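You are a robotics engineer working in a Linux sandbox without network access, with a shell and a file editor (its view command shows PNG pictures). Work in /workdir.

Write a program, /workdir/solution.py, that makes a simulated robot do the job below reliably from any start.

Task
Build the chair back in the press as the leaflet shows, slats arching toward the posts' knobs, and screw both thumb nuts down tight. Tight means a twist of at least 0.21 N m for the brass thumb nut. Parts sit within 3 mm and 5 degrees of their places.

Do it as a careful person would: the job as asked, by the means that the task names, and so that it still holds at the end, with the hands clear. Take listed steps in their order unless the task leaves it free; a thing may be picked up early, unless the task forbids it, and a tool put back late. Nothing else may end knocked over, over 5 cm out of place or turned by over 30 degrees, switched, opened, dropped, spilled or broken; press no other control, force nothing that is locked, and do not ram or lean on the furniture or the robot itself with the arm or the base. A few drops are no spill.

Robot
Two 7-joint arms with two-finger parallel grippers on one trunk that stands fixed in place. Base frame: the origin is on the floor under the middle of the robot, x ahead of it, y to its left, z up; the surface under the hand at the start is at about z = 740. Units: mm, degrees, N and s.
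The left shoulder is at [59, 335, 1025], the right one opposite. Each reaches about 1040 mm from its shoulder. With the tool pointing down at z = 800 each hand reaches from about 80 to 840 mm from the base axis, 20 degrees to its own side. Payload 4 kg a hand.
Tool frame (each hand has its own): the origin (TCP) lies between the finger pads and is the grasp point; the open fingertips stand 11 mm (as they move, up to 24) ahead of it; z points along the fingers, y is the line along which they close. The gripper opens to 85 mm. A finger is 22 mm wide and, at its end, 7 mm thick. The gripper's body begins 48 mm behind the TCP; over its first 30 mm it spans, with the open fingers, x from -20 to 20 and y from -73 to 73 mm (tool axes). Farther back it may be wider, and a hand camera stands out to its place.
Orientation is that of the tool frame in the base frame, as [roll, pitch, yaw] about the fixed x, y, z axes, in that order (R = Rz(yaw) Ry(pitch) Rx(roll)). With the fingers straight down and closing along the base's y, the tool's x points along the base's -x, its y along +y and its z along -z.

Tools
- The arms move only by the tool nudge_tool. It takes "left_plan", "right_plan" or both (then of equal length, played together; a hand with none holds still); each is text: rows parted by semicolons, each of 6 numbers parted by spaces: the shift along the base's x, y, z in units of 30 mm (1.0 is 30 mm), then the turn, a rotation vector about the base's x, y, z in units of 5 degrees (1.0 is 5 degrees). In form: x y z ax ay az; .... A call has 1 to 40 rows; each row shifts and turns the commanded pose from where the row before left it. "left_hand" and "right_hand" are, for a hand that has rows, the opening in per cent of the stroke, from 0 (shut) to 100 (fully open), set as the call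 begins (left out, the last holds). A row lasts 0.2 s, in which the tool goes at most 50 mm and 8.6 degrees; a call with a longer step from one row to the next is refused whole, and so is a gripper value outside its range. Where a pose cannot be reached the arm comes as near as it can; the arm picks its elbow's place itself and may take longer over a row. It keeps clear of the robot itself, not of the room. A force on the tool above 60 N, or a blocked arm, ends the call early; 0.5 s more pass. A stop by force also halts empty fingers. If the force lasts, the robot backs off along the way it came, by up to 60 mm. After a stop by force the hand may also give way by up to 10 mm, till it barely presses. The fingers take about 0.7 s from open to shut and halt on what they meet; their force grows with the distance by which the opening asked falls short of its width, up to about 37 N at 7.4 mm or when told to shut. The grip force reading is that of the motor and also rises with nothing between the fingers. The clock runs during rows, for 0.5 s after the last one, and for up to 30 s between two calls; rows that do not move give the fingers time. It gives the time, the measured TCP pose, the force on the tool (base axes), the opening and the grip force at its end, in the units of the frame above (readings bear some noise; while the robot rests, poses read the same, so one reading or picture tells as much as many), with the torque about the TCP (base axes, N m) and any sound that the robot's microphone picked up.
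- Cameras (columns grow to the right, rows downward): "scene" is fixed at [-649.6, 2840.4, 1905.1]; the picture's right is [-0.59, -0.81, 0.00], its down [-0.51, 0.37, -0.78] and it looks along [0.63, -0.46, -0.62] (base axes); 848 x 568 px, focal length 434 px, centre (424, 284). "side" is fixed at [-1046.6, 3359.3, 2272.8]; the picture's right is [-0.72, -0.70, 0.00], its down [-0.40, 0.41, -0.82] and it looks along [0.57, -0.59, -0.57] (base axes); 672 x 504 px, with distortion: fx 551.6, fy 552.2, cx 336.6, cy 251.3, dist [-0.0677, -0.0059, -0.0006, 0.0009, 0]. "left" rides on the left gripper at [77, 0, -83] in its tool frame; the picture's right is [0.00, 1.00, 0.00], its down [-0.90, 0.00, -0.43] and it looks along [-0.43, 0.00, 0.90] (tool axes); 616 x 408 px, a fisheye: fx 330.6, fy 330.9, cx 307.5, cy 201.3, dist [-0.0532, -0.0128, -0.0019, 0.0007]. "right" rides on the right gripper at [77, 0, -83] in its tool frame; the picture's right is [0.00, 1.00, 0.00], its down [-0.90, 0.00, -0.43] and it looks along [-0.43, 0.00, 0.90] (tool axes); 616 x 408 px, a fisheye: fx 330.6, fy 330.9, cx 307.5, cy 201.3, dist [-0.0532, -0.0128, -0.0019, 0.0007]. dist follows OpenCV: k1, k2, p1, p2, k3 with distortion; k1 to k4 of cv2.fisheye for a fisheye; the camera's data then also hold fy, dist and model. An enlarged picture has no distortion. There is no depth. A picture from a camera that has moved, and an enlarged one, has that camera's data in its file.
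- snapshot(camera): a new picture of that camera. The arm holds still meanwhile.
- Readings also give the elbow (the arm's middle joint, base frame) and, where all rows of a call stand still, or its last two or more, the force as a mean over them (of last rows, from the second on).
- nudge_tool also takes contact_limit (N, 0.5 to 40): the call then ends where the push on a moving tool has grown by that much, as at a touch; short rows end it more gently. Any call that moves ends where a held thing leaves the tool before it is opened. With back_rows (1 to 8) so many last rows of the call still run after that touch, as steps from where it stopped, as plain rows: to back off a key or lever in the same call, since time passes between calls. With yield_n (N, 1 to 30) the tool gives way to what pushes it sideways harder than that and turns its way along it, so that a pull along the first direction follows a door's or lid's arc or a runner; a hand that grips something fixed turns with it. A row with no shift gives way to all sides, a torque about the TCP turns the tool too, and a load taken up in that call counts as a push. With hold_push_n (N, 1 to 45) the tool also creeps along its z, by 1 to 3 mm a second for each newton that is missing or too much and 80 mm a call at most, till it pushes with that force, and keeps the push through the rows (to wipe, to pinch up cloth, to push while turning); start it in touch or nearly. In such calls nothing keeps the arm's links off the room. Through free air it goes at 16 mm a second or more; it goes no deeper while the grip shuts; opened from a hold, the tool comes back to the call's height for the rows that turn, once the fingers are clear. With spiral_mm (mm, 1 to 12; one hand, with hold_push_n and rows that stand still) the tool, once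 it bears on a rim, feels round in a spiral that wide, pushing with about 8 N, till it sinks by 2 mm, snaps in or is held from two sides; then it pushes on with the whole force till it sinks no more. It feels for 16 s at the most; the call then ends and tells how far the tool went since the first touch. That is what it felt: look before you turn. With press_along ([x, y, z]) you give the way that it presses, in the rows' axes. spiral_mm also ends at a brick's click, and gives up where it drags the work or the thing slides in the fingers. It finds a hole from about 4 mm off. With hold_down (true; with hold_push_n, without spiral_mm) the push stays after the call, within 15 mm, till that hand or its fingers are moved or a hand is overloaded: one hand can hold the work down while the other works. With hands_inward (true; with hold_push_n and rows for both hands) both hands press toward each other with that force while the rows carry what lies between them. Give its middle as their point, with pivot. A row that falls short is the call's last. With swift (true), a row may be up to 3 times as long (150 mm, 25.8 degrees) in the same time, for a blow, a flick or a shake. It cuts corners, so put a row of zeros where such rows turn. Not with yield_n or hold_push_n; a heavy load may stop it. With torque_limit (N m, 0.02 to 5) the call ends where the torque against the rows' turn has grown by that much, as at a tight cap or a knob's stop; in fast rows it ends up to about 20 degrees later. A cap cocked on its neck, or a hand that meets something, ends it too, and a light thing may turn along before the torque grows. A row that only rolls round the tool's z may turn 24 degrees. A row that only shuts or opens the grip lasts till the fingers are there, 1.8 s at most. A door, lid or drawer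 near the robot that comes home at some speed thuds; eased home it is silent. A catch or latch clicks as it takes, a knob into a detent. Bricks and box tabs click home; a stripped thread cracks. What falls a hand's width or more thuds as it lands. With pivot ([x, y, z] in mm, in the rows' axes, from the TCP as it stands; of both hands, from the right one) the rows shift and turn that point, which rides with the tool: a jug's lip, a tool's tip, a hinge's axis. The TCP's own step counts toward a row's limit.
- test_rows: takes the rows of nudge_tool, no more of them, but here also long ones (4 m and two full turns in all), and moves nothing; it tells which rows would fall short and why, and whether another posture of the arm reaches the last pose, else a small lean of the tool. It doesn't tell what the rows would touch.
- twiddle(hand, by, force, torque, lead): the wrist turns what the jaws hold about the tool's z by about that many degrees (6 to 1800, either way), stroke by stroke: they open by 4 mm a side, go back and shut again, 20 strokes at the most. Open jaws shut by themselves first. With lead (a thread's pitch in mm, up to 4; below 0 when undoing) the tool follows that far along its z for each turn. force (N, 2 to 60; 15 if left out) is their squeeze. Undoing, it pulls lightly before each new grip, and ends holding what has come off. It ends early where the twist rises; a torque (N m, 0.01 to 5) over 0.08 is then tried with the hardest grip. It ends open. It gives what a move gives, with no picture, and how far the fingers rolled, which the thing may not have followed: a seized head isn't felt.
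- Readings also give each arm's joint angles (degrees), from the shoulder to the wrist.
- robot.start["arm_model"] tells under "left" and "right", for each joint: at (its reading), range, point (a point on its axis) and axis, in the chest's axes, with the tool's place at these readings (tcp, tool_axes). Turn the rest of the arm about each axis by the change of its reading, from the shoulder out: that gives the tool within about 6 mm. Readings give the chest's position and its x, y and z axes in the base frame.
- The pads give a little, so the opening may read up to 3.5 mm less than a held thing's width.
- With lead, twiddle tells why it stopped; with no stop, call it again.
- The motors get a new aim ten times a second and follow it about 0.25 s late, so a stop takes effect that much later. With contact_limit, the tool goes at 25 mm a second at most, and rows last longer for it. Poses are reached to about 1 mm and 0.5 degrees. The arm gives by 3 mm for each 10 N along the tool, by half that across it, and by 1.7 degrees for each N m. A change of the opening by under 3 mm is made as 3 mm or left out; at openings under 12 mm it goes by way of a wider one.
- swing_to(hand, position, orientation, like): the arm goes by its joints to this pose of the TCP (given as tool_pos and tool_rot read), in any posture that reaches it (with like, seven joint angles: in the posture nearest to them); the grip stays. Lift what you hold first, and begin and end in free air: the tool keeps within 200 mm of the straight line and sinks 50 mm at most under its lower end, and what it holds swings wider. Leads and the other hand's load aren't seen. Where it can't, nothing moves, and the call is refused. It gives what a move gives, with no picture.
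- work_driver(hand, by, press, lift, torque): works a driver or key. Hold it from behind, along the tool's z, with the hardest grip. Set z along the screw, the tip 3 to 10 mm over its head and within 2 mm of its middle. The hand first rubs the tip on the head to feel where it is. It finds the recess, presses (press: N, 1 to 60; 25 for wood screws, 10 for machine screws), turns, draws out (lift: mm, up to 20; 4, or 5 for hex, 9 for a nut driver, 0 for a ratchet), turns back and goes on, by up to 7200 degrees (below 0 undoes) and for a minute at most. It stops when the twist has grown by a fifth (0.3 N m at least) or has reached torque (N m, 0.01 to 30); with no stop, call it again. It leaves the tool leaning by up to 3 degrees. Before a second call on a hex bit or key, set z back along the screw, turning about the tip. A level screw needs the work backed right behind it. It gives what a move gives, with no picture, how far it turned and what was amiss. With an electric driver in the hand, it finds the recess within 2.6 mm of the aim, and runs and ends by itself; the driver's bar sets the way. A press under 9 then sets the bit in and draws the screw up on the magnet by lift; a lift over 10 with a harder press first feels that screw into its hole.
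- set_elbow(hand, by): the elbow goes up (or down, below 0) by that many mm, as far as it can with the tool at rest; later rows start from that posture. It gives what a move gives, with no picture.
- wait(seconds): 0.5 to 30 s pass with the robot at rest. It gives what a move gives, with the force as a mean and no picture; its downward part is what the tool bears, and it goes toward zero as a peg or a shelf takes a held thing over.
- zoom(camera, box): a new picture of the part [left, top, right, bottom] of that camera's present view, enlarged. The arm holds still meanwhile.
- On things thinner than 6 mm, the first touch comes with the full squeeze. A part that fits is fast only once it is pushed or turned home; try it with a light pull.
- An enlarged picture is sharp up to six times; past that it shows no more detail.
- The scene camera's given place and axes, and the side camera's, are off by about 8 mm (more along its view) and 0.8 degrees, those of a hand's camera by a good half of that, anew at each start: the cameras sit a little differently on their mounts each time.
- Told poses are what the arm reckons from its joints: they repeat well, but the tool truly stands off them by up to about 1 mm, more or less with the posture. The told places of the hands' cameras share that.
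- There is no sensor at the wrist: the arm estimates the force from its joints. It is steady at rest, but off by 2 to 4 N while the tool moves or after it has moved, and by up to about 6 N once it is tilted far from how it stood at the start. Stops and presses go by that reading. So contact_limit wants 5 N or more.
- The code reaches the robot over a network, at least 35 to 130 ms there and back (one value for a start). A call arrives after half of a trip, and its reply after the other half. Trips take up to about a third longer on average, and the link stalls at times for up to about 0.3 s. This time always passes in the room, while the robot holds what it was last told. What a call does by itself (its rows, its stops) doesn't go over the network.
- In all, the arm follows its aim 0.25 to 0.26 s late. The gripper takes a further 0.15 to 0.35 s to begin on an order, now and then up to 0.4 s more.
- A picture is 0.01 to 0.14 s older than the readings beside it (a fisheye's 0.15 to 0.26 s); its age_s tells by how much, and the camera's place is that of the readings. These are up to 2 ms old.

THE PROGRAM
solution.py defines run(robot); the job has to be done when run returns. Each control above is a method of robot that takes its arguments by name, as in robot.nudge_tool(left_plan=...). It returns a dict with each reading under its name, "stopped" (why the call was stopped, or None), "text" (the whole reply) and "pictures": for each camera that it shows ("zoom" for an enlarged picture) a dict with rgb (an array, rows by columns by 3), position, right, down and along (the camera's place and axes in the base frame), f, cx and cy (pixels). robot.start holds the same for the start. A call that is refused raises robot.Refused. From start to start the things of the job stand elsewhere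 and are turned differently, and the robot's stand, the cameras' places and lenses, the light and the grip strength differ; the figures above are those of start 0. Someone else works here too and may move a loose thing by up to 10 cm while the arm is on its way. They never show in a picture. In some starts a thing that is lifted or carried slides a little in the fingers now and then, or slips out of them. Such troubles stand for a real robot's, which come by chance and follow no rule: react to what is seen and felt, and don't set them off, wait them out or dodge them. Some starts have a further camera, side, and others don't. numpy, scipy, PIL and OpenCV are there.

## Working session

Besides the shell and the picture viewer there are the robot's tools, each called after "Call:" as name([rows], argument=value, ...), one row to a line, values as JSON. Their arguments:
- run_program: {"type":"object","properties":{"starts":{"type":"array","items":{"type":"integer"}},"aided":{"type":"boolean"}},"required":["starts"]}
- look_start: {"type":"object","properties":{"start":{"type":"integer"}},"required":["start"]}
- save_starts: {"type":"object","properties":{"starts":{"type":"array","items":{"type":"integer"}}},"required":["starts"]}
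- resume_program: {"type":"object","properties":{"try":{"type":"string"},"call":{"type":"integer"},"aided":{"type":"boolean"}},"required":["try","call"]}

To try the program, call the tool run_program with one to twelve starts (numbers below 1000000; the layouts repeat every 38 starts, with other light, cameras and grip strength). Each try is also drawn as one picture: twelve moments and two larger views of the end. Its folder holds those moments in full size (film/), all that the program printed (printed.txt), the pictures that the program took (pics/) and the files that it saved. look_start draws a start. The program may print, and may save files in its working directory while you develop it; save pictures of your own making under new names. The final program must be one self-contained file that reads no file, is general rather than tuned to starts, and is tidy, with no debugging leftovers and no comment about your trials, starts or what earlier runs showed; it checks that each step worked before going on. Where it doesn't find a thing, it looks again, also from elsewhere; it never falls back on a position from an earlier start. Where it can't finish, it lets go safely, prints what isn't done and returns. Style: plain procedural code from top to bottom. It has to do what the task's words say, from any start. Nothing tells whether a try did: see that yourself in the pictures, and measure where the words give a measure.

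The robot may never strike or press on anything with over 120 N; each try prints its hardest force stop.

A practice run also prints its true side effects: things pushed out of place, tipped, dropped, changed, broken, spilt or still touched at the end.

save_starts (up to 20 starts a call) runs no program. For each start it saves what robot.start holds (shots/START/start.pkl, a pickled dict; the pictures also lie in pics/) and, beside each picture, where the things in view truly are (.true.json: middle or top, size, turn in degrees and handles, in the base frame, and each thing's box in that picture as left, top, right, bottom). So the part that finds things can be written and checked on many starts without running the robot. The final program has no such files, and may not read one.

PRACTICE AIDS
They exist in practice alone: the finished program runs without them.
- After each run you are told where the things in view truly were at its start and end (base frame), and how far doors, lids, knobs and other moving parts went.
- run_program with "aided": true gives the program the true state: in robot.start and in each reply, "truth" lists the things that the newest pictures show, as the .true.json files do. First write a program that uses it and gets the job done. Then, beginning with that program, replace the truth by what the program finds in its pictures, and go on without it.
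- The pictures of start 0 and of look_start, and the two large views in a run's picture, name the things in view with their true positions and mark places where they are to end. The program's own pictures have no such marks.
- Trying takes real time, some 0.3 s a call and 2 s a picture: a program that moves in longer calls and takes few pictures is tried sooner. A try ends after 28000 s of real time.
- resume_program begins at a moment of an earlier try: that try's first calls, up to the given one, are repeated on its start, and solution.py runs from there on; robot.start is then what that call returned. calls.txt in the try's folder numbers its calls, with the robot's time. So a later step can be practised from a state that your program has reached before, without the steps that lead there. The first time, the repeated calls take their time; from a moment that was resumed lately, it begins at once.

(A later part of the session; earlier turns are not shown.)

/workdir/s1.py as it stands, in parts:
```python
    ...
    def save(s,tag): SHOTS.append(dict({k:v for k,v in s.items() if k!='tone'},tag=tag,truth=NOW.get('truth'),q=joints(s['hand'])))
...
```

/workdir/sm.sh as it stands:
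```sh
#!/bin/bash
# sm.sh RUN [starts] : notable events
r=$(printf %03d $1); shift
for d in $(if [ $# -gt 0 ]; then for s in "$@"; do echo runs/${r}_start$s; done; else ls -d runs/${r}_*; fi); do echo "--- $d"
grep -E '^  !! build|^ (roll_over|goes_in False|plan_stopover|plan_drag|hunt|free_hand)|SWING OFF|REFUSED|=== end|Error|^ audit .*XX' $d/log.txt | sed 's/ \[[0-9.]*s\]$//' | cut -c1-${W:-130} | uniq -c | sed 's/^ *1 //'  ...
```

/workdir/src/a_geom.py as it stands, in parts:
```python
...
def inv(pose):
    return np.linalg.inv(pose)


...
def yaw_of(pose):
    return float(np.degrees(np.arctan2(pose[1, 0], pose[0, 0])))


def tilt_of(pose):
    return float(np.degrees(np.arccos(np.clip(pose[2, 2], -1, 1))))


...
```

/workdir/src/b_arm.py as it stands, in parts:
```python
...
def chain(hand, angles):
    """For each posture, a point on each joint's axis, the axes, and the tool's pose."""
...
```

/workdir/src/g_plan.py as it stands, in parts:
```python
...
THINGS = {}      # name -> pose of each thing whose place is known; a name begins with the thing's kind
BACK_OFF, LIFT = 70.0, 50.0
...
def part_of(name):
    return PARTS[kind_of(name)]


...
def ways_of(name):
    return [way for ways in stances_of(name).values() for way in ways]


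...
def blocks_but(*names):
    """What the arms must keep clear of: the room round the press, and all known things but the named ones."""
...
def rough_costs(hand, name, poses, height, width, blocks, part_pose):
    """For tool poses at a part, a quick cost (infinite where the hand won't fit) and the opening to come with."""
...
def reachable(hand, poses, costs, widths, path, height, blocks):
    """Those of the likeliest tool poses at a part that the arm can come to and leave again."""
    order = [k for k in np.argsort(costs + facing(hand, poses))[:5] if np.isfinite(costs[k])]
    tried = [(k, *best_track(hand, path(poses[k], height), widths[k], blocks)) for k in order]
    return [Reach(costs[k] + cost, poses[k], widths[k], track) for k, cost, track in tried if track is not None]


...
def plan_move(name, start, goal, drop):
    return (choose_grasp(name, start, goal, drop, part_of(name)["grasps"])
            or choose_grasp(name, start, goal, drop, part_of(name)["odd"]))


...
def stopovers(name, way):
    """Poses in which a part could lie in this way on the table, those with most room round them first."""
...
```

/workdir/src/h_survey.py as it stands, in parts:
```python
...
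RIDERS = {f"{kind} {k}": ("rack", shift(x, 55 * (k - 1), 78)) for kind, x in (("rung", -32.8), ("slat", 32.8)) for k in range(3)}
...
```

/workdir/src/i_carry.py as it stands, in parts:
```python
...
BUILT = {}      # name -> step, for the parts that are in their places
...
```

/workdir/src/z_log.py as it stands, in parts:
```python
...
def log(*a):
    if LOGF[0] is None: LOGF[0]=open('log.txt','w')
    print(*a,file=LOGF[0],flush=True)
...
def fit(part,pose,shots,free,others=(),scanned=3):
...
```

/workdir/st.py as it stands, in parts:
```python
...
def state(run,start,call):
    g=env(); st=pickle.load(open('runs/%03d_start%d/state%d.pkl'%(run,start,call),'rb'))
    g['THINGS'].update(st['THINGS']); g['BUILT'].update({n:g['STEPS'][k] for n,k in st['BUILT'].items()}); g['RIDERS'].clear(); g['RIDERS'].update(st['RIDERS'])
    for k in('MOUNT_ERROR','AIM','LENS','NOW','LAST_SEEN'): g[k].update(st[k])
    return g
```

```bash
cd /workdir && cat src/d_look.py src/f_find.py; grep -h -c REFUSED runs/04[234]_*/log.txt | tr '\n' ' '; grep -h REFUSED runs/04[234]_*/log.txt | cut -c1-260 | sort | uniq -c | sort -rn | head -20
```

```text
# ---------------------------------------------------------------- taking pictures

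LENS = {}      # for each hand, its camera's data and that camera's pose in the tool's frame


def arms_in_view(hand, pose):
    """Balls that cover what a hand's camera may see of the robot with the tool at the pose."""
    balls = hand_balls(opening(hand))
    balls = balls[(balls[:, 2] > -95) & (balls[:, 0] < 50)]
    other = OTHER[hand]
    centres, radii = arm_balls(other, joints(other), opening(other), NOTHING)
    return np.vstack([np.c_[apply(pose, balls[:, :3]), balls[:, 3]], np.c_[centres[0], radii]])


def as_shot(picture, hand):
    tone = np.log(cv2.GaussianBlur(picture["rgb"].astype(np.float32), (0, 0), 0.6) + 25.0)
    return dict(picture, hand=hand, told=tool(hand) @ LENS[hand]["mount"], tone=tone, size=tone.shape[1::-1],
                tool=tool(hand), arms=arms_in_view(hand, tool(hand)))


def first_shot(hand):
    """The picture that a hand's camera took at the start, which also tells its lens and its mount."""
    picture = NOW["robot"].start["pictures"][hand]
    told = shift(*picture["position"])
    told[:3, :3] = Rotation.from_matrix(np.c_[picture["right"], picture["down"], picture["along"]]).as_matrix()
    LENS[hand] = dict(picture, hand=hand, size=picture["rgb"].shape[1::-1], mount=inv(tool(hand)) @ told)
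    return as_shot(picture, hand)


def planned_shot(hand, pose=None):
    """Without its pixels, the picture that a hand's camera would take with the tool here or at the pose."""
    pose = tool(hand) if pose is None else pose
    return dict(LENS[hand], told=pose @ LENS[hand]["mount"], arms=arms_in_view(hand, pose))


def snapshot(hand):
    return as_shot(call("snapshot", camera=hand)["pictures"][hand], hand)


def enlarge(hand, points, margin=8.0):
    """Enlarged pictures of those of the points that are in view, with a margin (mm) round them."""
    whole = planned_shot(hand)
    points = points[in_picture(whole, points)]
    if not len(points):
        return []
    pixels = project(whole, points)
    spans, middle = np.ptp(pixels, axis=0), (pixels.min(axis=0) + pixels.max(axis=0)) / 2
    if spans.max() > 300:
        side = (pixels > middle)[:, np.argmax(spans)]
        return enlarge(hand, points[side], margin) + enlarge(hand, points[~side], margin)
    nearest = np.linalg.norm(points - whole["told"][:3, 3], axis=1).min()
    half = np.clip(spans.max() / 2 + margin * whole["f"] / nearest, 45, min(whole["size"]) / 2 - 2)
    middle = np.clip(middle, half, np.array(whole["size"]) - 1 - half)
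    reply = call("zoom", camera=hand, box=[int(v) for v in np.r_[middle - half, middle + half]])
    return [as_shot(reply["pictures"]["zoom"], hand)]


def in_sight(hand, part, pose, others, tool_pose=None):
    """The points of a part's edges that a hand's camera sees with the tool here or at the given pose."""
    return apply(pose, part["points"][visible_edges(part, pose, planned_shot(hand, tool_pose), others)[0]])


def view_cost(hand, poses, points, toward, distance):
    """How poorly tool poses show the points, seen from about that distance on the side `toward`."""
    cameras = poses @ LENS[hand]["mount"]
    local = np.einsum("nji,nkj->nki", cameras[:, :3, :3], points[None] - cameras[:, None, :3, 3])
    radius = np.maximum(np.hypot(local[..., 0], local[..., 1]), 1e-6)
    off = np.degrees(np.arctan2(radius, local[..., 2])) / radius
    side, down = np.abs(local[..., 0] * off), local[..., 1] * off
    fingers = np.minimum(down - 3, np.maximum(side - 11, down - 26))
    outside = np.maximum(np.maximum(side - 44, -down - 28), np.maximum(fingers, 0)).max(axis=1)
    away = cameras[:, :3, 3] - points.mean(axis=0)
    angle = np.degrees(np.arccos(np.clip(unit(away) @ unit(toward), -1, 1)))
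    return outside + 20 * np.maximum(0, poses[:, 2, 2] + 0.25) + (angle / 16) ** 2 + (np.log(np.linalg.norm(away, axis=1) / distance) / 0.28) ** 2


def viewpoint(hand, points, toward, distance, blocks, others):
    """The best posture for looking at the points, clear of the other arm in the given postures, or None."""
    here, (low, high) = joints(hand), limits(hand)
    usual = CHANCE.normal((0, 25, 0, 95, 0, 55, 0), (50, 25, 40, 30, 50, 35, 90), (2500, 7))
    angles = np.vstack([here, CHANCE.normal(here, 25, (1500, 7)), usual])
    for spread in (16, 11, 8, 5, 3, 0):
        angles = np.clip(angles, low + 2, high - 2)
        cost = view_cost(hand, chain(hand, angles)[2], points, toward, distance)
        cost += np.abs(angles - here).max(axis=1) / 60 + (np.abs(angles - here).max(axis=1) > 0.5) * 0.4
        order = np.argsort(cost)[:250]
        angles, cost = angles[order], cost[order]
        cost += np.maximum(0, 30 - room(hand, angles, 85, NOTHING, blocks, [])) / 2
        cost += np.maximum(0, 45 - apart(hand, angles, 85, NOTHING, others)) / 3
        cost += np.maximum(0, 1 - slack(hand, angles) / 20) ** 2
        best = angles[np.argsort(cost)[:30]]
        angles = np.vstack([best, CHANCE.normal(np.repeat(best, 40, axis=0), spread)])
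    return best[0] if room(hand, best[0], 85, NOTHING, blocks, others)[0] > 15 else None
# ---------------------------------------------------------------- spotting things on the table

CELL = 2.5
PALE, RUDDY = np.float32([1.6, 0, -1]), np.float32([3, -2.4, -0.6])      # mixes of tones in which things stand out
Outline = namedtuple("Outline", "line rims mix step sweep", defaults=(180,))


def closed(corners):
    return np.vstack([corners, corners[:1]])[:, :2]


OUTLINES = {      # the line round a lying thing, the heights of its lower and upper rim, the step and sweep of its yaw
    "press": Outline(closed(rectangle(39.5, 269.5, 0)), (0, 19.6), RUDDY, 1.0),
    "leaflet": Outline(np.array([[0, 210], [0, 70], [0, -70], [0, -210]]), (0, 0), np.float32([0.3, 0.3, 0.3]), 1.0),
    "rack": Outline(closed(rectangle(62.5, 80, 0)), (0, 22), RUDDY, 4.0),
    "rest": Outline(closed(rectangle(60, 30, 0)), (0, 3), PALE, 5.0),
    "bar": Outline(closed(rectangle(260, 15, 0)), (0, 20), PALE, 1.0),
    "post": Outline(closed(rectangle(190, 14, 0)), (4, 24), PALE, 1.25),
    "saddle": Outline(closed(rectangle(14, 25, 0)), (4, 24), RUDDY, 10.0),
    "nut": Outline(closed(ring(15.8, 0)), (2, 14), PALE, 180.0),
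    "bar upended": Outline(closed(rectangle(260, 10, 0)), (0, 30), PALE, 1.0),
    "saddle upended": Outline(closed(rectangle(14, 12, 0)), (2, 50), RUDDY, 15.0, 90),
    "nut upended": Outline(closed(rectangle(5, 14, 0)), (10, 20), PALE, 15.0),
    "washer": Outline(closed(ring(12, 0)), (0, 3), PALE, 180.0),
    "rung": Outline(closed(np.array([(69, -4.8), (69, 4.8), (0, 6.4), (-69, 4.8), (-69, -4.8), (0, -6.4)])),
                    (6, 6), PALE, 2.5),
    "slat": Outline(closed(np.array([(69, -12.5), (69, 12.5), (53, 12.5), (27, 21.5), (0, 25), (-27, 21.5),
                                     (-53, 12.5), (-69, 12.5), (-69, -12.5)])), (0, 6), RUDDY, 2.5, 360)}


def cells_behind(shot, grid, points):
    """Where on a level grid (column, row) the points seem to lie in a picture."""
    eye = camera_of(shot)[:3, 3]
    cast = eye + (points - eye) * (eye[2] - grid[0, 0, 2]) / np.maximum(eye[2] - points[:, 2:], 5)
    return np.clip((cast - grid[0, 0])[:, 1::-1] / CELL, -20000, 20000).round().astype(np.int32)


def covered(shot, grid, solids, spots):
    """Which cells of a level grid lie behind any of the solids (point sets), or next to any of the spots."""
    mask = np.zeros(grid.shape[:2], np.uint8)
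    for points in solids:
        if points[:, 2].min() < camera_of(shot)[2, 3] - 5:
            cv2.fillConvexPoly(mask, cv2.convexHull(cells_behind(shot, grid, points)), 1)
    for column, row in cells_behind(shot, grid, spots).tolist():
        cv2.circle(mask, (column, row), 1, 1, -1)
    return mask > 0


def rim_maps(kind, shots, low, high, known, fallen, ground):
    """For 24 directions, how much each place looks like the rim of a thing whose side faces that way.

    A fallen part may lie on other things, so it may be lighter or darker than its ground."""
    mix = np.c_[PALE, RUDDY] if fallen else np.c_[OUTLINES[kind].mix, np.zeros(3, np.float32)]
    xs, ys = (np.arange(a, b, CELL) for a, b in zip(low, high))
    level = np.stack(np.meshgrid(xs, ys, [ground], indexing="ij"), axis=-1)[:, :, 0]
    total, weight = (np.full((24, len(xs), len(ys)), value, np.float32) for value in (0.03, 0.1))
    solids = [apply(pose, points) for part, pose in known for points in part["solids"]]
    solids = [points for points in solids if not fallen or points[:, 2].max() > ground + 32]
    corners = unit([p for p in itertools.product((-1, 0, 1), repeat=3) if any(p)])
    for shot in shots:
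        toward = (camera_of(shot)[:3, 3] - level).astype(np.float32)
        sharpness = np.minimum(1, 0.9 * shot["f"] ** 2 * toward[..., 2] / np.linalg.norm(toward, axis=2) ** 3)
        arms = [ball[:3] + (ball[3] + 2) * corners for ball in shot["arms"]]
        edges = np.vstack([np.zeros((0, 3))] + [apply(pose, part["points"][visible_edges(part, pose, shot, ())[0]])
                                                for part, pose in known if fallen])
        views = []
        for grid in (level + (0, 0, z) for z in OUTLINES[kind].rims):
            pixels = project(shot, grid).astype(np.float32)
            view = cv2.remap(shot["tone"] @ mix, pixels[..., 0], pixels[..., 1], cv2.INTER_LINEAR)
            slope = np.stack(np.gradient(cv2.GaussianBlur(view, (0, 0), 0.8), axis=(0, 1)), axis=-1)
            seen = in_picture(shot, grid) & ~covered(shot, grid, solids + arms, edges)
            views.append((slope, (slope ** 2).sum(axis=(2, 3)), sharpness * seen))
        for k, way in enumerate(ring(1, 0)[:, :2].astype(np.float32)):
            facing = toward[..., :2] @ way > 0
            for (slope, steep, seen), side in zip(views, (facing, ~facing)):
                rise = slope[..., 0] * way[0] + slope[..., 1] * way[1]
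                fall = ((rise if fallen else np.minimum(0, rise)) ** 2).sum(axis=2)
                total[k] += seen * side * fall / (3 * steep - 2 * fall + 0.035 ** 2)
                weight[k] += seen * side
    return total / weight


def sides_of(line):
    """Points along an outline with the way that it faces there, gathered by the quarter that they face."""
    sides = {}
    for a, b in zip(line, line[1:]):
        facing, count = np.degrees(np.arctan2(a[0] - b[0], b[1] - a[1])), int(np.clip(size(b - a) / 7, 1, 16))
        sides.setdefault(round(facing / 90) % 4, []).extend(
            (a + (b - a) * (k + 0.5) / count, facing) for k in range(count))
    return list(sides.values())


def spot(kind, shots, low, high, known, least=0.45, fallen=False, ground=TABLE):
    """The places between two corners where a thing's outline shows at least so plainly, the plainest first."""
    outline, maps = OUTLINES[kind], rim_maps(kind, shots, low, high, known, fallen, ground)
    sides, (rows, columns) = sides_of(outline.line), maps.shape[1:]
    pad = int(np.linalg.norm(outline.line, axis=1).max() / CELL) + 2
    maps = np.pad(maps, ((0, 0), (pad, pad), (pad, pad)), constant_values=0.1)
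    best, yaws = np.zeros((2, rows, columns), np.float32)
    for yaw in np.arange(0, outline.sweep, outline.step) - 90:
        spin, score = turn(z=yaw)[:2, :2], 1.0
        for side in sides:
            total = np.zeros((rows, columns), np.float32)
            for point, facing in side:
                row, column = np.round(spin @ point / CELL).astype(int) + pad
                total += maps[round((facing + yaw) / 15) % 24, row:row + rows, column:column + columns]
            score = score * (total / len(side) + 0.05) ** (len(side) ** 0.5 / sum(len(s) ** 0.5 for s in sides))
        yaws[score > best], best = yaw, np.maximum(best, score)
    while best.max() > least:
        row, column = np.unravel_index(np.argmax(best), best.shape)
        yield shift(low[0] + row * CELL, low[1] + column * CELL, ground) @ turn(z=yaws[row, column])
        cv2.circle(best, (int(column), int(row)), 10, 0.0, -1)
0 0 0 0 0 0 0 0 0 0 0 0 1 15 0 0 0 0 0 0 0 7 46 0      15    REFUSED swing_to it found no way there; nothing moved {'position': [734.0, 9.0, 856.0], 'like': [21.0, 69.0, 25.0, 33.0, -54.0, 78.0, -92.0], 'orientation': [180.0, 30.0, -90.0]}
      5    REFUSED swing_to it found no way there; nothing moved {'position': [91.0, 209.0, 954.0], 'like': [25.0, -30.0, -68.0, 137.0, 1.0, 62.0, -90.0], 'orientation': [-172.0, -28.0, -1.0]}
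      5    REFUSED swing_to it found no way there; nothing moved {'position': [69.0, -206.0, 976.0], 'like': [30.0, -3.0, -103.0, 133.0, 21.0, 75.0, 29.0], 'orientation': [179.0, 36.0, 172.0]}
      5    REFUSED swing_to it found no way there; nothing moved {'position': [424.0, 50.0, 899.0], 'like': [98.0, 40.0, 47.0, 107.0, 20.0, 29.0, -74.0], 'orientation': [169.0, -39.0, 10.0]}
      5    REFUSED swing_to it found no way there; nothing moved {'position': [198.0, 35.0, 927.0], 'like': [74.0, 29.0, -33.0, 114.0, 56.0, 71.0, -129.0], 'orientation': [169.0, -38.0, 15.0]}
      5    REFUSED swing_to it found no way there; nothing moved {'position': [188.0, -54.0, 921.0], 'like': [76.0, 26.0, -31.0, 120.0, 46.0, 73.0, -140.0], 'orientation': [167.0, -38.0, 1.0]}
      5    REFUSED swing_to it found no way there; nothing moved {'position': [177.0, 58.0, 1124.0], 'like': [40.0, 21.0, -81.0, 97.0, 56.0, 93.0, -120.0], 'orientation': [-173.0, -37.0, 3.0]}
      5    REFUSED swing_to it found no way there; nothing moved {'position': [159.0, 110.0, 877.0], 'like': [63.0, 41.0, -57.0, 127.0, 50.0, 81.0, -150.0], 'orientation': [-155.0, -31.0, -13.0]}
      5    REFUSED swing_to it found no way there; nothing moved {'position': [107.0, 21.0, 963.0], 'like': [71.0, 12.0, -34.0, 116.0, 28.0, 64.0, 63.0], 'orientation': [178.0, 19.0, 177.0]}
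      5    REFUSED swing_to it found no way there; nothing moved {'position': [-4.0, 241.0, 1015.0], 'like': [-103.0, -4.0, 101.0, 125.0, 13.0, 90.0, 2.0], 'orientation': [-172.0, 36.0, -161.0]}
      4    REFUSED swing_to it found no way there; nothing moved {'position': [3.0, 259.0, 1030.0], 'like': [53.0, -4.0, -94.0, 121.0, 8.0, 93.0, 14.0], 'orientation': [-176.0, 36.0, -161.0]}
      1    REFUSED swing_to it found no way there; nothing moved {'position': [278.0, 89.0, 1089.0], 'like': [88.0, 22.0, -20.0, 126.0, 62.0, 100.0, -90.0], 'orientation': [-105.0, -25.0, -70.0]}
      1    REFUSED swing_to it found no way there; nothing moved {'position': [272.0, 71.0, 1090.0], 'like': [87.0, 21.0, -21.0, 123.0, 62.0, 100.0, -92.0], 'orientation': [-107.0, -30.0, -70.0]}
      1    REFUSED swing_to it found no way there; nothing moved {'position': [177.0, 139.0, 1259.0], 'like': [14.0, -21.0, -44.0, 82.0, 10.0, 102.0, 139.0], 'orientation': [169.0, 24.0, 165.0]}
      1    REFUSED swing_to it found no way there; nothing moved {'position': [169.0, 357.0, 971.0], 'like': [-2.0, -26.0, 4.0, 139.0, 4.0, 66.0, 69.0], 'orientation': [-178.0, 1.0, -65.0]}
      1    REFUSED swing_to it found no way there; nothing moved {'position': [157.0, 17.0, 950.0], 'like': [58.0, 32.0, -57.0, 108.0, 49.0, 82.0, -119.0], 'orientation': [164.0, -25.0, 20.0]}
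```

```bash
cd /workdir && grep -n -B3 -m3 REFUSED runs/044_start78/log.txt | cut -c1-330; echo; grep -n -B3 -m2 REFUSED runs/044_start88/log.txt | cut -c1-330; echo;  grep -n -B3 -m2 REFUSED runs/044_start89/log.txt | cut -c1-330; cat st.py xr.py; ls runs/044_start83/state*
```

```text
130- take  [24.0s]
131- route right 2 [0.7s]
132-   #60 70s swing r [725.3, -252.9, 1247.5] [-164.2, -30.7, -49.6] F [-2.7, 0.8, -1.9] T [-0.06, -0.29, 0.24] w 28.0 J [24, 34, 28, 32, -1, 85, -50]  
133:   REFUSED swing_to it found no way there; nothing moved {'position': [734.0, 9.0, 856.0], 'like': [21.0, 69.0, 25.0, 33.0, -54.0, 78.0, -92.0], 'orientation': [180.0, 30.0, -90.0]}
134-  SWING OFF right [ 21.  69.  25.  33. -54.  78. -92.] [ 24.  34.  28.  32.  -2.  85. -50.]
135- route right 1 [0.2s]
136:   REFUSED swing_to it found no way there; nothing moved {'position': [734.0, 9.0, 856.0], 'like': [21.0, 69.0, 25.0, 33.0, -54.0, 78.0, -92.0], 'orientation': [180.0, 30.0, -90.0]}
137-  SWING OFF right [ 21.  69.  25.  33. -54.  78. -92.] [ 24.  34.  28.  32.  -2.  85. -50.]
138- route right 1 [0.2s]
139:   REFUSED swing_to it found no way there; nothing moved {'position': [734.0, 9.0, 856.0], 'like': [21.0, 69.0, 25.0, 33.0, -54.0, 78.0, -92.0], 'orientation': [180.0, 30.0, -90.0]}

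2371-  fit1492 examine post 0 rrr sure 0.12 ev -25 moved [-3.8 -0.7  0.5 -0.6 -4.7  0.1] -> (677.0 -36.4 766.7 y90.1 t177.5) true post d[ 24.   11.6 -15.3] y-90.0 t0 [0.1s]
2372- examine none [13.4s]
2373- route right 1 [0.0s]
2374:   REFUSED swing_to it found no way there; nothing moved {'position': [424.0, 50.0, 899.0], 'like': [98.0, 40.0, 47.0, 107.0, 20.0, 29.0, -74.0], 'orientation': [169.0, -39.0, 10.0]}
2375-  SWING OFF right [ 98.  40.  47. 107.  20.  29. -74.] [ 82.  52.  49.  90.   1.  38. -52.]
2376- route right 1 [0.1s]
2377:   REFUSED swing_to it found no way there; nothing moved {'position': [424.0, 50.0, 899.0], 'like': [98.0, 40.0, 47.0, 107.0, 20.0, 29.0, -74.0], 'orientation': [169.0, -39.0, 10.0]}

420-  fit167 examine bar lll sure 0.17 ev 18 moved [-0.5 -3.6  2.2 -1.1 -0.9 -0. ] -> (333.9 -182.6 752.9 y82.9 t1.0)  [0.1s]
421- examine none [5.1s]
422- route left 1 [0.0s]
423:   REFUSED swing_to it found no way there; nothing moved {'position': [107.0, 21.0, 963.0], 'like': [71.0, 12.0, -34.0, 116.0, 28.0, 64.0, 63.0], 'orientation': [178.0, 19.0, 177.0]}
424-  SWING OFF left [ 71.  12. -34. 116.  28.  64.  63.] [ 47.  42. -58.  87.  61.  78.  54.]
425- route left 1 [0.1s]
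426:   REFUSED swing_to it found no way there; nothing moved {'position': [107.0, 21.0, 963.0], 'like': [71.0, 12.0, -34.0, 116.0, 28.0, 64.0, 63.0], 'orientation': [178.0, 19.0, 177.0]}
import os; os.environ['OMP_NUM_THREADS']='1'
from dv import *
import numpy as np
np.set_printoptions(precision=1,suppress=True,linewidth=200)
def state(run,start,call):
    g=env(); st=pickle.load(open('runs/%03d_start%d/state%d.pkl'%(run,start,call),'rb'))
    g['THINGS'].update(st['THINGS']); g['BUILT'].update({n:g['STEPS'][k] for n,k in st['BUILT'].items()}); g['RIDERS'].clear(); g['RIDERS'].update(st['RIDERS'])
    for k in('MOUNT_ERROR','AIM','LENS','NOW','LAST_SEEN'): g[k].update(st[k])
    return g
# ---- dev: resume from a saved state
import glob
_find_press=find_press
def find_press():
    global STOP_AFTER
    s=NOW['robot'].start
    if s['clock']<1: return _find_press()
    best=None
    for f in sorted(glob.glob('/workdir/runs/*/state*.pkl'))[::-1]:
        st=pickle.load(open(f,'rb'))
        d=sum(np.abs(np.array(st['NOW'][h+'_joint angles'])-s[h+'_joint angles']).sum() for h in HANDS)+abs(st['NOW']['clock']-s['clock'])/10
        if best is None or d<best[0]-1e-6: best=(d,f,st)
    d,f,st=best
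    log('resume',f,d); NCALL[0]=int(f.split('state')[-1][:-4])
    B=st['BUILT'] if isinstance(st['BUILT'],dict) else {n:k for k,n in enumerate(st['BUILT'])}
    THINGS.update(st['THINGS']); BUILT.update({n:STEPS[k] for n,k in B.items()}); RIDERS.clear(); RIDERS.update(st['RIDERS'])
    MOUNT_ERROR.update(st['MOUNT_ERROR']); AIM.update(st['AIM']); LENS.update(st['LENS'])
    LAST_SEEN.update(st.get('LAST_SEEN',{})); FALLEN.update(st.get('FALLEN',())); TURNING.update(st.get('TURNING',{}))
    for k,v in st['NOW'].items(): NOW.setdefault(k,v)
    STOP_AFTER=len(BUILT)+MORE
MORE=1
runs/044_start83/state112.pkl
runs/044_start83/state141.pkl
runs/044_start83/state165.pkl
runs/044_start83/state196.pkl
runs/044_start83/state21.pkl
runs/044_start83/state224.pkl
runs/044_start83/state237.pkl
runs/044_start83/state258.pkl
runs/044_start83/state84.pkl
```

```bash
cd /workdir && cat > rf.py <<'E'
from st import *
import re,glob
g=state(44,83,258); globals().update(g)
ok=[];bad=[]
for f in sorted(glob.glob('runs/0[34]*/log.txt')):
    L=open(f).read().split('\n')
    for i,l in enumerate(L):
        m=re.match(r'\s+#\d+ \d+s swing (\w) .* J (\[[^\]]*\])',l)
        if m: ok.append(({'l':'left','r':'right'}[m[1]],eval(m[2])))
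        if 'REFUSED swing' in l and i+1<len(L) and 'SWING OFF' in L[i+1]:
            d=eval(l[l.index('{'):]); bad.append((L[i+1].split()[2],tuple(d['like']),f))
bad=sorted(set(bad))
print(len(ok),len(bad))
for h,j,f in bad:
    p,_,T=chain(h,np.array(j)); print(f[5:16],h[0],'elbow',p[0,3].round(),'wrist',p[0,5].round(),'tcp',T[0,:3,3].round())
W=np.array([chain(h,np.array(j))[0][0,5] for h,j in ok]); Tc=np.array([chain(h,np.array(j))[2][0,:3,3] for h,j in ok])
sel=(W[:,0]<120)&(np.abs(W[:,1])<200)
print(sel.sum()); o=np.argsort(W[sel][:,0]+np.abs(W[sel][:,1]))[:25]; print(np.c_[W[sel],Tc[sel]][o].round())
E
python3 rf.py
```

```text
8569 24
044_start89 l elbow [  53.  304. 1445.] wrist [-188.  218. 1262.] tcp [  -5.  242. 1013.]
044_start89 l elbow [-124.  329. 1403.] wrist [ 165.  347. 1280.] tcp [169. 357. 971.]
044_start76 l elbow [ -88.  374. 1416.] wrist [  42.  114. 1535.] tcp [ 179.  135. 1259.]
044_start89 l elbow [-131.  429. 1386.] wrist [ -54.  171. 1224.] tcp [ 93. 208. 954.]
044_start89 l elbow [  48.  366. 1444.] wrist [-174.  215. 1281.] tcp [   4.  259. 1031.]
038_start73 l elbow [ 163.  187. 1407.] wrist [ 418.  239. 1230.] tcp [574. 127. 987.]
038_start73 l elbow [ 166.  181. 1404.] wrist [ 419.  226. 1222.] tcp [575. 125. 975.]
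038_start73 l elbow [ 170.  176. 1401.] wrist [ 415.  232. 1211.] tcp [565. 140. 956.]
044_start89 l elbow [ 191.   91. 1346.] wrist [ -11.   16. 1117.] tcp [159. 111. 876.]
038_start72 l elbow [ 155.  137. 1387.] wrist [ 407.  166. 1201.] tcp [547.   7. 975.]
038_start73 l elbow [ 104.  232. 1432.] wrist [ 361.  195. 1254.] tcp [ 493.   27. 1030.]
044_start89 l elbow [  94.  253. 1437.] wrist [   3.   13. 1254.] tcp [106.  23. 963.]
044_start88 l elbow [  74.  182. 1418.] wrist [ -18.   10. 1171.] tcp [ 274.   76. 1093.]
044_start88 l elbow [  71.  175. 1416.] wrist [ -16.   21. 1156.] tcp [ 278.   89. 1088.]
038_start75 l elbow [  46.   24. 1314.] wrist [ 254.  -45. 1088.] tcp [480.  -3. 880.]
036_start65 l elbow [  26.  -20. 1256.] wrist [ 272.  -62. 1065.] tcp [505.   0. 871.]
044_start78 r elbow [ 430. -195. 1173.] wrist [ 736. -148. 1120.] tcp [738.   7. 852.]
044_start89 r elbow [  42. -356. 1445.] wrist [-109. -186. 1227.] tcp [  70. -203.  976.]
044_start89 r elbow [ 178. -245. 1420.] wrist [  -1.    8. 1369.] tcp [ 179.   59. 1122.]
044_start89 r elbow [ 183. -149. 1384.] wrist [  11.   55. 1219.] tcp [157.  18. 948.]
044_start89 r elbow [ 122. -139. 1394.] wrist [   6.   46. 1167.] tcp [200.  34. 926.]
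044_start89 r elbow [ 110. -156. 1404.] wrist [   2.   13. 1162.] tcp [187. -52. 923.]
044_start88 r elbow [  29.  -58. 1344.] wrist [ 229.   73. 1139.] tcp [428.  48. 903.]
038_start75 r elbow [   2. -133. 1392.] wrist [  15.   62. 1145.] tcp [200.  91. 899.]
129
[[  19.   23. 1218.  288.  144. 1124.]
 [  25.  -23. 1207.  207.  -84.  964.]
 [-149. -199. 1209.   57. -192.  978.]
 [   7.  -42. 1255.  150.  -13.  981.]
 [  -4.  -57. 1247.  116.  -40.  963.]
 [  53.   -5. 1059.  297.   -5.  868.]
 [  17.  -46. 1179.  188. -123.  932.]
 [  61.    3. 1209.  303.    9. 1015.]
 [  22.   43. 1238.  153.   56.  958.]
 [-116. -181. 1251.  -98. -252.  950.]
 [  11.   55. 1219.  157.   17.  949.]
 [  25.  -42. 1263.  166.  -25.  988.]
 [  46.   22. 1265.  140.   12.  970.]
 [   3.   67. 1206.  181.  147.  965.]
 [  -0.   74. 1287.  118.  134. 1007.]
 [  70.    5. 1091.  309.    1.  895.]
 [  72.   -3. 1220.  211.    5.  944.]
 [-123. -199. 1219.   99. -165. 1005.]
 [  -8.  -85. 1161.  183. -129.  921.]
 [  71.  -12. 1252.  223.   -8.  982.]
 [  44.  -39. 1188.  247.  -86.  959.]
 [  80.    5. 1166.  220. -114.  917.]
 [  55.   31. 1259.  183.   28.  977.]
 [  80.   11. 1224.  330.   60. 1049.]
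 [  76.   16. 1211.  230.  -44.  949.]]
```

```bash
cd /workdir && cat > ev.py <<'E'
import re,glob,numpy as np,collections,sys
rows=[]
for f in sorted(glob.glob('runs/0[34]*/log.txt')):
    if int(f[5:8])<34: continue
    for l in open(f):
        m=re.match(r'\s+fit(\d+) (\w+) (\w+)(?: \d)? (\w*) sure ([-\d.]+) ev ([-\d]+) moved .*?-> \(.*?\) (?:true \w+ d\[([^\]]*)\])?',l)
        if m: rows.append((f[5:-8],int(m[1]),m[2],m[3],float(m[5]),int(m[6]),None if m[7] is None else np.array(m[7].split(),float)))
print(len(rows))
for fn in('look_for','measure_hold','look_round','recognise','examine','still_there'):
    c=collections.defaultdict(list)
    for r in rows:
        if r[2]==fn and r[4]<0.45 and r[5]>40: c[r[3]].append(r)
    for k,v in c.items():
        e=np.array([99 if r[6] is None else np.linalg.norm(r[6]) for r in v]); ev=np.array([r[5] for r in v]); s=np.array([r[4] for r in v])
        print(fn,k,len(v),'good<4:',(e<4).sum(),'bad:',[(v[i][0][:3]+v[i][0][9:],v[i][1],s[i].item(),ev[i].item(),round(e[i].item())) for i in np.argsort(-ev) if e[i]>=4][:6])
E
python3 ev.py
```

```text
19398
look_for slat 3 good<4: 3 bad: []
look_for rung 2 good<4: 2 bad: []
look_for bar 1 good<4: 1 bad: []
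look_for saddle 3 good<4: 3 bad: []
look_for post 5 good<4: 4 bad: [('03875', 686, 0.32, 53, 5)]
measure_hold rung 30 good<4: 24 bad: [('03661', 59, 0.35, 85, 10), ('03661', 60, 0.38, 75, 10), ('03661', 63, 0.21, 75, 4), ('03842', 49, 0.25, 67, 6), ('03661', 57, 0.37, 61, 12), ('03671', 65, 0.19, 59, 5)]
measure_hold slat 17 good<4: 13 bad: [('03668', 71, 0.41, 105, 17), ('04339', 170, 0.34, 56, 7), ('03865', 77, 0.29, 54, 4), ('03661', 76, 0.4, 49, 7)]
measure_hold post 9 good<4: 9 bad: []
measure_hold bar 36 good<4: 34 bad: [('03865', 227, 0.35, 89, 11), ('03665', 186, 0.21, 63, 9)]
measure_hold saddle 4 good<4: 3 bad: [('03871', 139, 0.39, 54, 4)]
look_round post 14 good<4: 3 bad: [('04488', 203, 0.29, 75, 12), ('04488', 207, 0.29, 75, 12), ('04488', 202, 0.29, 74, 13), ('04375', 159, 0.43, 63, 7), ('04488', 206, 0.29, 59, 14), ('04375', 155, 0.43, 53, 7)]
recognise post 116 good<4: 23 bad: [('03842', 25, 0.43, 119, 33), ('04342', 31, 0.36, 106, 32), ('04488', 30, 0.43, 104, 34), ('03844', 26, 0.35, 103, 35), ('0401', 23, 0.41, 103, 34), ('03663', 13, 0.42, 100, 33)]
recognise bar 11 good<4: 3 bad: [('03842', 793, 0.19, 100, 22), ('0401', 52, 0.42, 90, 5), ('03842', 215, 0.17, 76, 46), ('03842', 305, 0.14, 57, 65), ('03842', 192, 0.11, 47, 99), ('03669', 11, 0.14, 44, 99)]
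examine bar 236 good<4: 18 bad: [('03865', 319, 0.33, 201, 24), ('03865', 320, 0.12, 200, 24), ('04489', 1354, 0.42, 192, 24), ('04489', 126, 0.41, 181, 5), ('04489', 273, 0.43, 177, 5), ('04489', 275, 0.42, 173, 5)]
examine nut 1 good<4: 1 bad: []
examine saddle 7 good<4: 3 bad: [('03865', 383, 0.43, 49, 5), ('03865', 382, 0.36, 46, 5), ('04365', 218, 0.43, 44, 4), ('03865', 415, 0.44, 42, 8)]
examine post 107 good<4: 5 bad: [('03873', 109, 0.36, 159, 32), ('04273', 344, 0.37, 130, 34), ('04486', 234, 0.36, 119, 34), ('04273', 345, 0.38, 111, 38), ('04273', 346, 0.22, 110, 38), ('04486', 155, 0.33, 103, 34)]
still_there rung 2 good<4: 2 bad: []
still_there post 10 good<4: 10 bad: []
still_there bar 3 good<4: 3 bad: []
```

```bash
cd /workdir && cat > t83.py <<'E'
from st import *
g=state(44,83,258); globals().update(g)
for n,p in THINGS.items(): print(n,p[:3,3].round(),round(yaw_of(p)),round(tilt_of(p)), n in BUILT, n in RIDERS)
for n in THINGS:
    if n.startswith('slat'): print(n,(inv(THINGS['rack'])@THINGS[n]).round(2)[:3])
E
python3 t83.py; ./sm.sh 44 83 | tail -30 | cut -c1-200; ls runs/044_start83/ | grep -v -e fit -e shot -e state; ls runs/044_start83/film
```

```text
press [753.  10. 740.] 0 0 False False
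leaflet [ 900. -165.  740.] 3 0 False False
rack [684. 406. 740.] -99 0 False False
bar [669.  -4. 750.] -90 0 False False
post 1 [583. -67. 754.] -85 180 False False
rest [ 754. -344.  740.] -88 0 False False
washer 0 [ 752. -310.  756.] -88 0 False True
washer 1 [ 755. -379.  756.] -88 0 False True
saddle 0 [ 646. -318.  752.] 59 0 False False
saddle 1 [ 553. -319.  752.] -65 0 False False
nut 0 [ 462. -126.  748.] -91 0 False False
nut 1 [ 825. -294.  748.] -86 0 False False
post 0 [753.   3. 782.] -90 0 True False
rung 2 [753.  50. 851.] -15 0 True False
rung 1 [753. 110. 851.] -15 0 True False
rung 0 [753. 170. 851.] -15 0 True False
slat 2 [ 753. -135.  851.] -90 0 True False
slat 1 [753. -75. 851.] -90 0 True False
slat 0 [690. 370. 766.] -98 90 False False
slat 2 [[  1.   -0.2   0.  523.1]
 [  0.2   1.    0.  154.7]
 [  0.    0.    1.  111. ]]
slat 1 [[  1.   -0.2   0.  463.9]
 [  0.2   1.    0.  145.2]
 [  0.    0.    1.  111. ]]
slat 0 [[ 1.   0.   0.  34.2]
 [ 0.  -0.  -1.  12.2]
 [-0.   1.  -0.  25.9]]
--- runs/044_start83
  !! build raised Trouble('stopped (left hand): the held thing left the tool; the commanded pose is now the measured one')
 free_hand 
 hunt (690.3 370.2 765.9 y-97.9 t90.3)
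 plan_stopover none
  !! build raised Trouble('found no way to take a slat to its place')
 plan_stopover none
  !! build raised Trouble('found no way to take a slat to its place')
 plan_stopover none
  !! build raised Trouble('found no way to take a slat to its place')
 plan_stopover none
  !! build raised Trouble('found no way to take a slat to its place')
=== end clock 400 real 680
calls.txt
film
film.png
log.txt
pics
printed.txt
solution.py
00_0s.png
01_24s.png
02_44s.png
03_70s.png
04_88s.png
05_115s.png
06_145s.png
07_180s.png
08_214s.png
09_270s.png
10_318s.png
11_400s.png
```

```bash
cd /workdir && ls runs/044_start83/pics | tail -5; python3 - <<'E'
from PIL import Image
import glob
fs=sorted(glob.glob('/workdir/runs/044_start83/pics/*.png'))[-4:]
ims=[Image.open(f).convert('RGB') for f in fs]
ims=[i.resize((int(i.width*400/i.height),400)) for i in ims]
W=sum(i.width for i in ims); o=Image.new('RGB',(W,400)); x=0
for i in ims: o.paste(i,(x,0)); x+=i.width
o.save('/workdir/v/a.png'); print(fs,o.size)
E
```

```text
291_zoom.png
292_zoom.json
292_zoom.png
295_zoom.json
295_zoom.png
['/workdir/runs/044_start83/pics/290_zoom.png', '/workdir/runs/044_start83/pics/291_zoom.png', '/workdir/runs/044_start83/pics/292_zoom.png', '/workdir/runs/044_start83/pics/295_zoom.png'] (1600, 400)
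```

View /workdir/v/a.png

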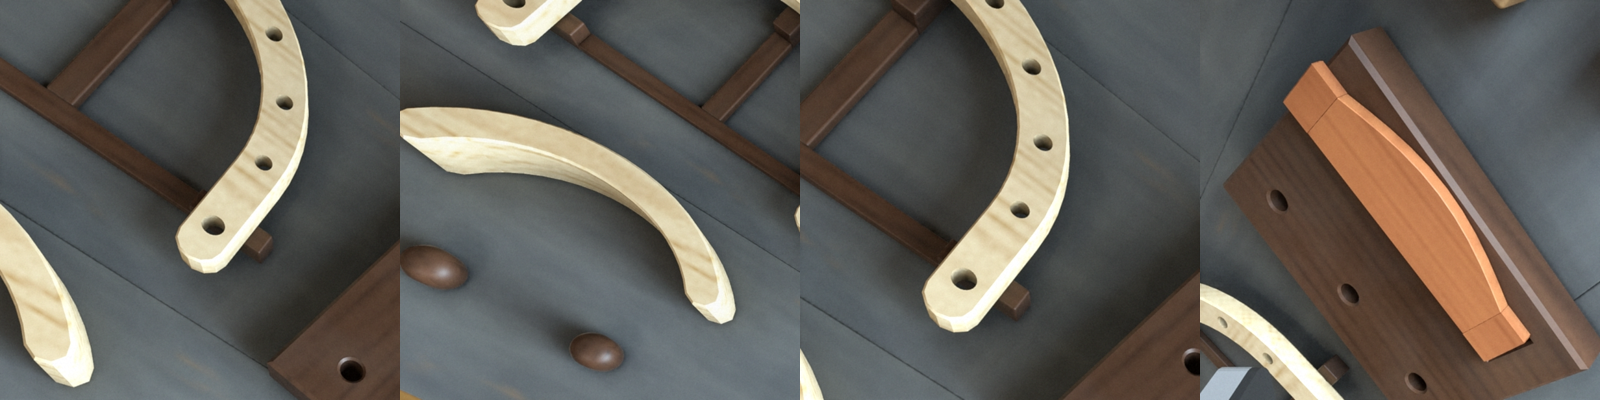

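```bash
cd /workdir && cat > t83.py <<'E'
from st import *
g=state(44,83,258); globals().update(g)
name='slat 0'; start=THINGS[name]; print(start.round(3))
blocks=blocks_but(name)
P=part_of(name)
for label in('grasps','odd'):
  n=0
  for grasp,width,cost in P[label]:
    picks=start@P['alike']@grasp
    c,w=rough_costs('left',name,picks,LIFT,width,blocks,start)
    if np.isfinite(c).any(): n+=1; k=np.argmin(c); print(label,width,cost,c,w,picks[k][:3,3],picks[k][:3,2]) if n<12 else None
  print(label,n)
way=ways_of(name)[0]
S=stopovers(name,way); print(len(S))
for s in S[:4]:
    p=plan_move(name,start,s,LIFT); print(s[:3,3],yaw_of(s),p and p['cost'])
E
python3 t83.py
```

```text
[[ -0.1  -0.   -1.  690.3]
 [ -1.    0.    0.1 370.2]
 [ -0.    1.   -0.  765.9]
 [  0.    0.    0.    1. ]]
grasps 0
odd 25 3.0833333333333335 [inf  2.] [ 0. 41.] [753.6 361.4 788.7] [ 0. -0. -1.]
odd 25 3.5833333333333335 [inf 2.1] [ 0. 41.] [757.6 360.8 788.8] [ 0. -0. -1.]
odd 25 3.0833333333333335 [inf 1.2] [ 0. 35.] [749.7 361.9 789.1] [ 0.2 -0.  -1. ]
odd 25 3.5833333333333335 [inf  0.] [ 0. 41.] [753.5 361.4 789.8] [ 0.2 -0.  -1. ]
odd 25 3.5833333333333335 [inf  0.] [ 0. 41.] [749.4 362.  790.1] [ 0.3 -0.  -0.9]
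odd 25 3.5833333333333335 [inf  0.] [ 0. 41.] [745.3 362.5 789.7] [ 0.5 -0.1 -0.9]
odd 25 3.5833333333333335 [inf  0.] [ 0. 41.] [741.3 363.1 788.5] [ 0.6 -0.1 -0.8]
odd 25 3.5833333333333335 [inf  0.] [ 0. 41.] [737.6 363.6 786.7] [ 0.8 -0.1 -0.6]
odd 25 3.5833333333333335 [ 2. inf] [41.  0.] [631.  378.4 789.6] [-0.3  0.  -0.9]
odd 25 3.5833333333333335 [ 0. inf] [41.  0.] [626.9 379.  789.2] [-0.2  0.  -1. ]
odd 25 3.0833333333333335 [1.2 inf] [35.  0.] [630.8 378.5 788.5] [-0.2  0.  -1. ]
odd 33
12
[527.9 220.3 743. ] 87.06178035913953 None
[477.8 130.3 743. ] -171.48090643434008 None
[528.  250.3 743. ] -57.68076857634961 None
[503.  250.3 743. ] 171.05165714505878 None
```

```bash
cd /workdir && cat >> t83.py <<'E'
s=S[0]
for label in('odd',):
  for grasp,width,cost in P[label]:
    picks=start@P['alike']@grasp; places=s@P['alike']@grasp
    c,w=rough_costs('left',name,picks,LIFT,width,blocks,start)
    c2,w2=rough_costs('left',name,places,LIFT,width,blocks,s)
    if np.isfinite(c).any() and np.isfinite(c2).any():
        k=np.argmin(c); print(c,c2,picks[k][:3,2], len(reachable('left',picks,c,w,pick_path,LIFT,blocks)), len(reachable('left',places,c2,w2,place_path,LIFT,blocks)))
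  print('table feasible',sum(np.isfinite(rough_costs('left',name,s@P['alike']@grasp,LIFT,width,blocks,s)[0]).any() for grasp,width,cost in P[label]))
E
python3 t83.py | tail -25
```

```text
[[ -0.1  -0.   -1.  690.3]
 [ -1.    0.    0.1 370.2]
 [ -0.    1.   -0.  765.9]
 [  0.    0.    0.    1. ]]
grasps 0
odd 25 3.0833333333333335 [inf  2.] [ 0. 41.] [753.6 361.4 788.7] [ 0. -0. -1.]
odd 25 3.5833333333333335 [inf 2.1] [ 0. 41.] [757.6 360.8 788.8] [ 0. -0. -1.]
odd 25 3.0833333333333335 [inf 1.2] [ 0. 35.] [749.7 361.9 789.1] [ 0.2 -0.  -1. ]
odd 25 3.5833333333333335 [inf  0.] [ 0. 41.] [753.5 361.4 789.8] [ 0.2 -0.  -1. ]
odd 25 3.5833333333333335 [inf  0.] [ 0. 41.] [749.4 362.  790.1] [ 0.3 -0.  -0.9]
odd 25 3.5833333333333335 [inf  0.] [ 0. 41.] [745.3 362.5 789.7] [ 0.5 -0.1 -0.9]
odd 25 3.5833333333333335 [inf  0.] [ 0. 41.] [741.3 363.1 788.5] [ 0.6 -0.1 -0.8]
odd 25 3.5833333333333335 [inf  0.] [ 0. 41.] [737.6 363.6 786.7] [ 0.8 -0.1 -0.6]
odd 25 3.5833333333333335 [ 2. inf] [41.  0.] [631.  378.4 789.6] [-0.3  0.  -0.9]
odd 25 3.5833333333333335 [ 0. inf] [41.  0.] [626.9 379.  789.2] [-0.2  0.  -1. ]
odd 25 3.0833333333333335 [1.2 inf] [35.  0.] [630.8 378.5 788.5] [-0.2  0.  -1. ]
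odd 33
12
[527.9 220.3 743. ] 87.06178035913953 None
[477.8 130.3 743. ] -171.48090643434008 None
[528.  250.3 743. ] -57.68076857634961 None
[503.  250.3 743. ] 171.05165714505878 None
table feasible 0
```

```bash
cd /workdir && grep -H "^ hunt" runs/0[234]*/log.txt | cut -c6-80 | awk '{print}' | tail -60; grep -n "1\.2)" src_bak2/g_plan.py src_bak3/g_plan.py; grep -n "odd = " src_bak2/e_parts.py src_bak3/e_parts.py; grep -n "fixed = " src_bak*/g_plan.py; grep -n "finger = " src_bak*/b_arm.py
```

```text
036_start61/log.txt: hunt (750.8 -236.2 851.7 y-89.7 t0.1) [11.1s]
036_start64/log.txt: hunt (701.7 138.1 933.8 y-90.1 t0.6) [5.2s]
036_start65/log.txt: hunt (702.9 88.3 932.4 y-90.4 t3.8) [11.5s]
036_start65/log.txt: hunt (726.5 -30.8 758.6 y-89.8 t2.2) [74.7s]
036_start65/log.txt: hunt (531.8 -169.8 752.0 y-76.3 t180.0) [59.7s]
036_start66/log.txt: hunt (703.0 137.9 931.6 y-89.9 t1.1) [4.4s]
036_start67/log.txt: hunt (650.2 -393.4 747.5 y-78.8 t0.0) [102.2s]
036_start71/log.txt: hunt (702.2 13.1 851.6 y-45.2 t0.4) [10.1s]
036_start71/log.txt: hunt (531.5 -154.4 750.0 y84.6 t0.0) [36.2s]
036_start71/log.txt: hunt (729.9 -99.8 750.0 y-90.1 t0.0) [227.4s]
036_start71/log.txt: hunt (725.1 86.9 752.0 y-1.2 t0.0) [82.9s]
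038_start44/log.txt: hunt (652.5 90.8 932.9 y89.5 t1.4) [15.8s]
038_start65/log.txt: hunt (548.3 -38.5 750.0 y88.3 t0.0) [49.7s]
038_start65/log.txt: hunt (615.8 -100.3 754.0 y-53.0 t90.0) [110.8s]
038_start65/log.txt: hunt (615.6 -100.8 754.0 y-52.6 t90.0) [30.3s]
038_start72/log.txt: hunt (521.9 -6.7 753.4 y-89.6 t179.0) [20.5s]
038_start73/log.txt: hunt (443.7 -17.3 754.0 y99.4 t0.0) [264.3s]
038_start73/log.txt: hunt (478.2 -294.3 746.8 y-79.5 t1.5) [13.7s]
038_start75/log.txt: hunt (744.6 16.0 943.9 y-79.9 t5.0) [117.9s]
042_start73/log.txt: hunt (443.0 -15.6 754.0 y99.6 t180.0) [256.4s]
043_start42/log.txt: hunt (507.9 -468.6 748.8 y-90.8 t0.8) [20.7s]
043_start65/log.txt: hunt (572.6 -238.1 754.0 y10.6 t90.0) [46.0s]
043_start65/log.txt: hunt (702.0 88.7 935.7 y89.7 t0.6) [8.0s]
043_start73/log.txt: hunt (477.9 -249.6 747.5 y-98.8 t180.0) [39.5s]
043_start75/log.txt: hunt (704.1 2.0 920.2 y-90.3 t176.1) [20.4s]
044_start81/log.txt: hunt (639.2 -2.0 746.9 y-84.6 t0.6) [12.9s]
044_start83/log.txt: hunt (690.3 370.2 765.9 y-97.9 t90.3) [47.7s]
044_start86/log.txt: hunt (405.9 34.3 756.3 y-72.1 t135.0) [138.5s]
044_start86/log.txt: hunt (494.5 -247.3 752.0 y51.9 t0.0) [48.1s]
044_start88/log.txt: hunt (651.3 -48.7 921.0 y-90.3 t179.8) [14.7s]
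044_start91/log.txt: hunt (522.9 91.4 747.5 y-90.7 t180.0) [165.5s]
src_bak2/g_plan.py:31:    fixed = [block(-345, 600, -600, 1500, -120, 1.2), block(-1500, 1500, -700, -486, -700, 1500),
src_bak3/g_plan.py:37:    fixed = [block(-345, 600, -600, 1500, -120, 1.2), block(-1500, 1500, -700, -486, -700, 1500),
src_bak2/e_parts.py:75:    odd = odd_holds((0, 0, 60), (90, -90), 25, (5, 1.5)) + odd_holds((0, 0, 54), (0, 180), 6, (9,))
src_bak2/e_parts.py:83:    odd = odd_holds((0, 0, 1), (0,), 50, (9, 5)) + odd_holds((0, 0, 6), (90,), 28, (8, 4))
src_bak3/e_parts.py:75:    odd = odd_holds((0, 0, 60), (90, -90), 25, (5, 1.5)) + odd_holds((0, 0, 54), (0, 180), 6, (9,))
src_bak3/e_parts.py:83:    odd = odd_holds((0, 0, 1), (0,), 50, (9, 5)) + odd_holds((0, 0, 6), (90,), 28, (8, 4))
src_bak1/g_plan.py:22:    fixed = [block(-345, 600, -600, 1500, -120, 1.2), block(-1500, 1500, -700, -486, -700, 1500),
src_bak2/g_plan.py:31:    fixed = [block(-345, 600, -600, 1500, -120, 1.2), block(-1500, 1500, -700, -486, -700, 1500),
src_bak3/g_plan.py:37:    fixed = [block(-345, 600, -600, 1500, -120, 1.2), block(-1500, 1500, -700, -486, -700, 1500),
src_bak1/b_arm.py:143:    finger = [(x, half + 4, tip - z, 4) for x in (-7.5, 0, 7.5) for z in (3.5, 11, 19)]
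src_bak2/b_arm.py:143:    finger = [(x, half + 4, tip - z, 4) for x in (-7.5, 0, 7.5) for z in (3.5, 11, 19)]
src_bak3/b_arm.py:143:    finger = [(x, half + 4, tip - z, 4) for x in (-7.5, 0, 7.5) for z in (3.5, 11, 19)]
```

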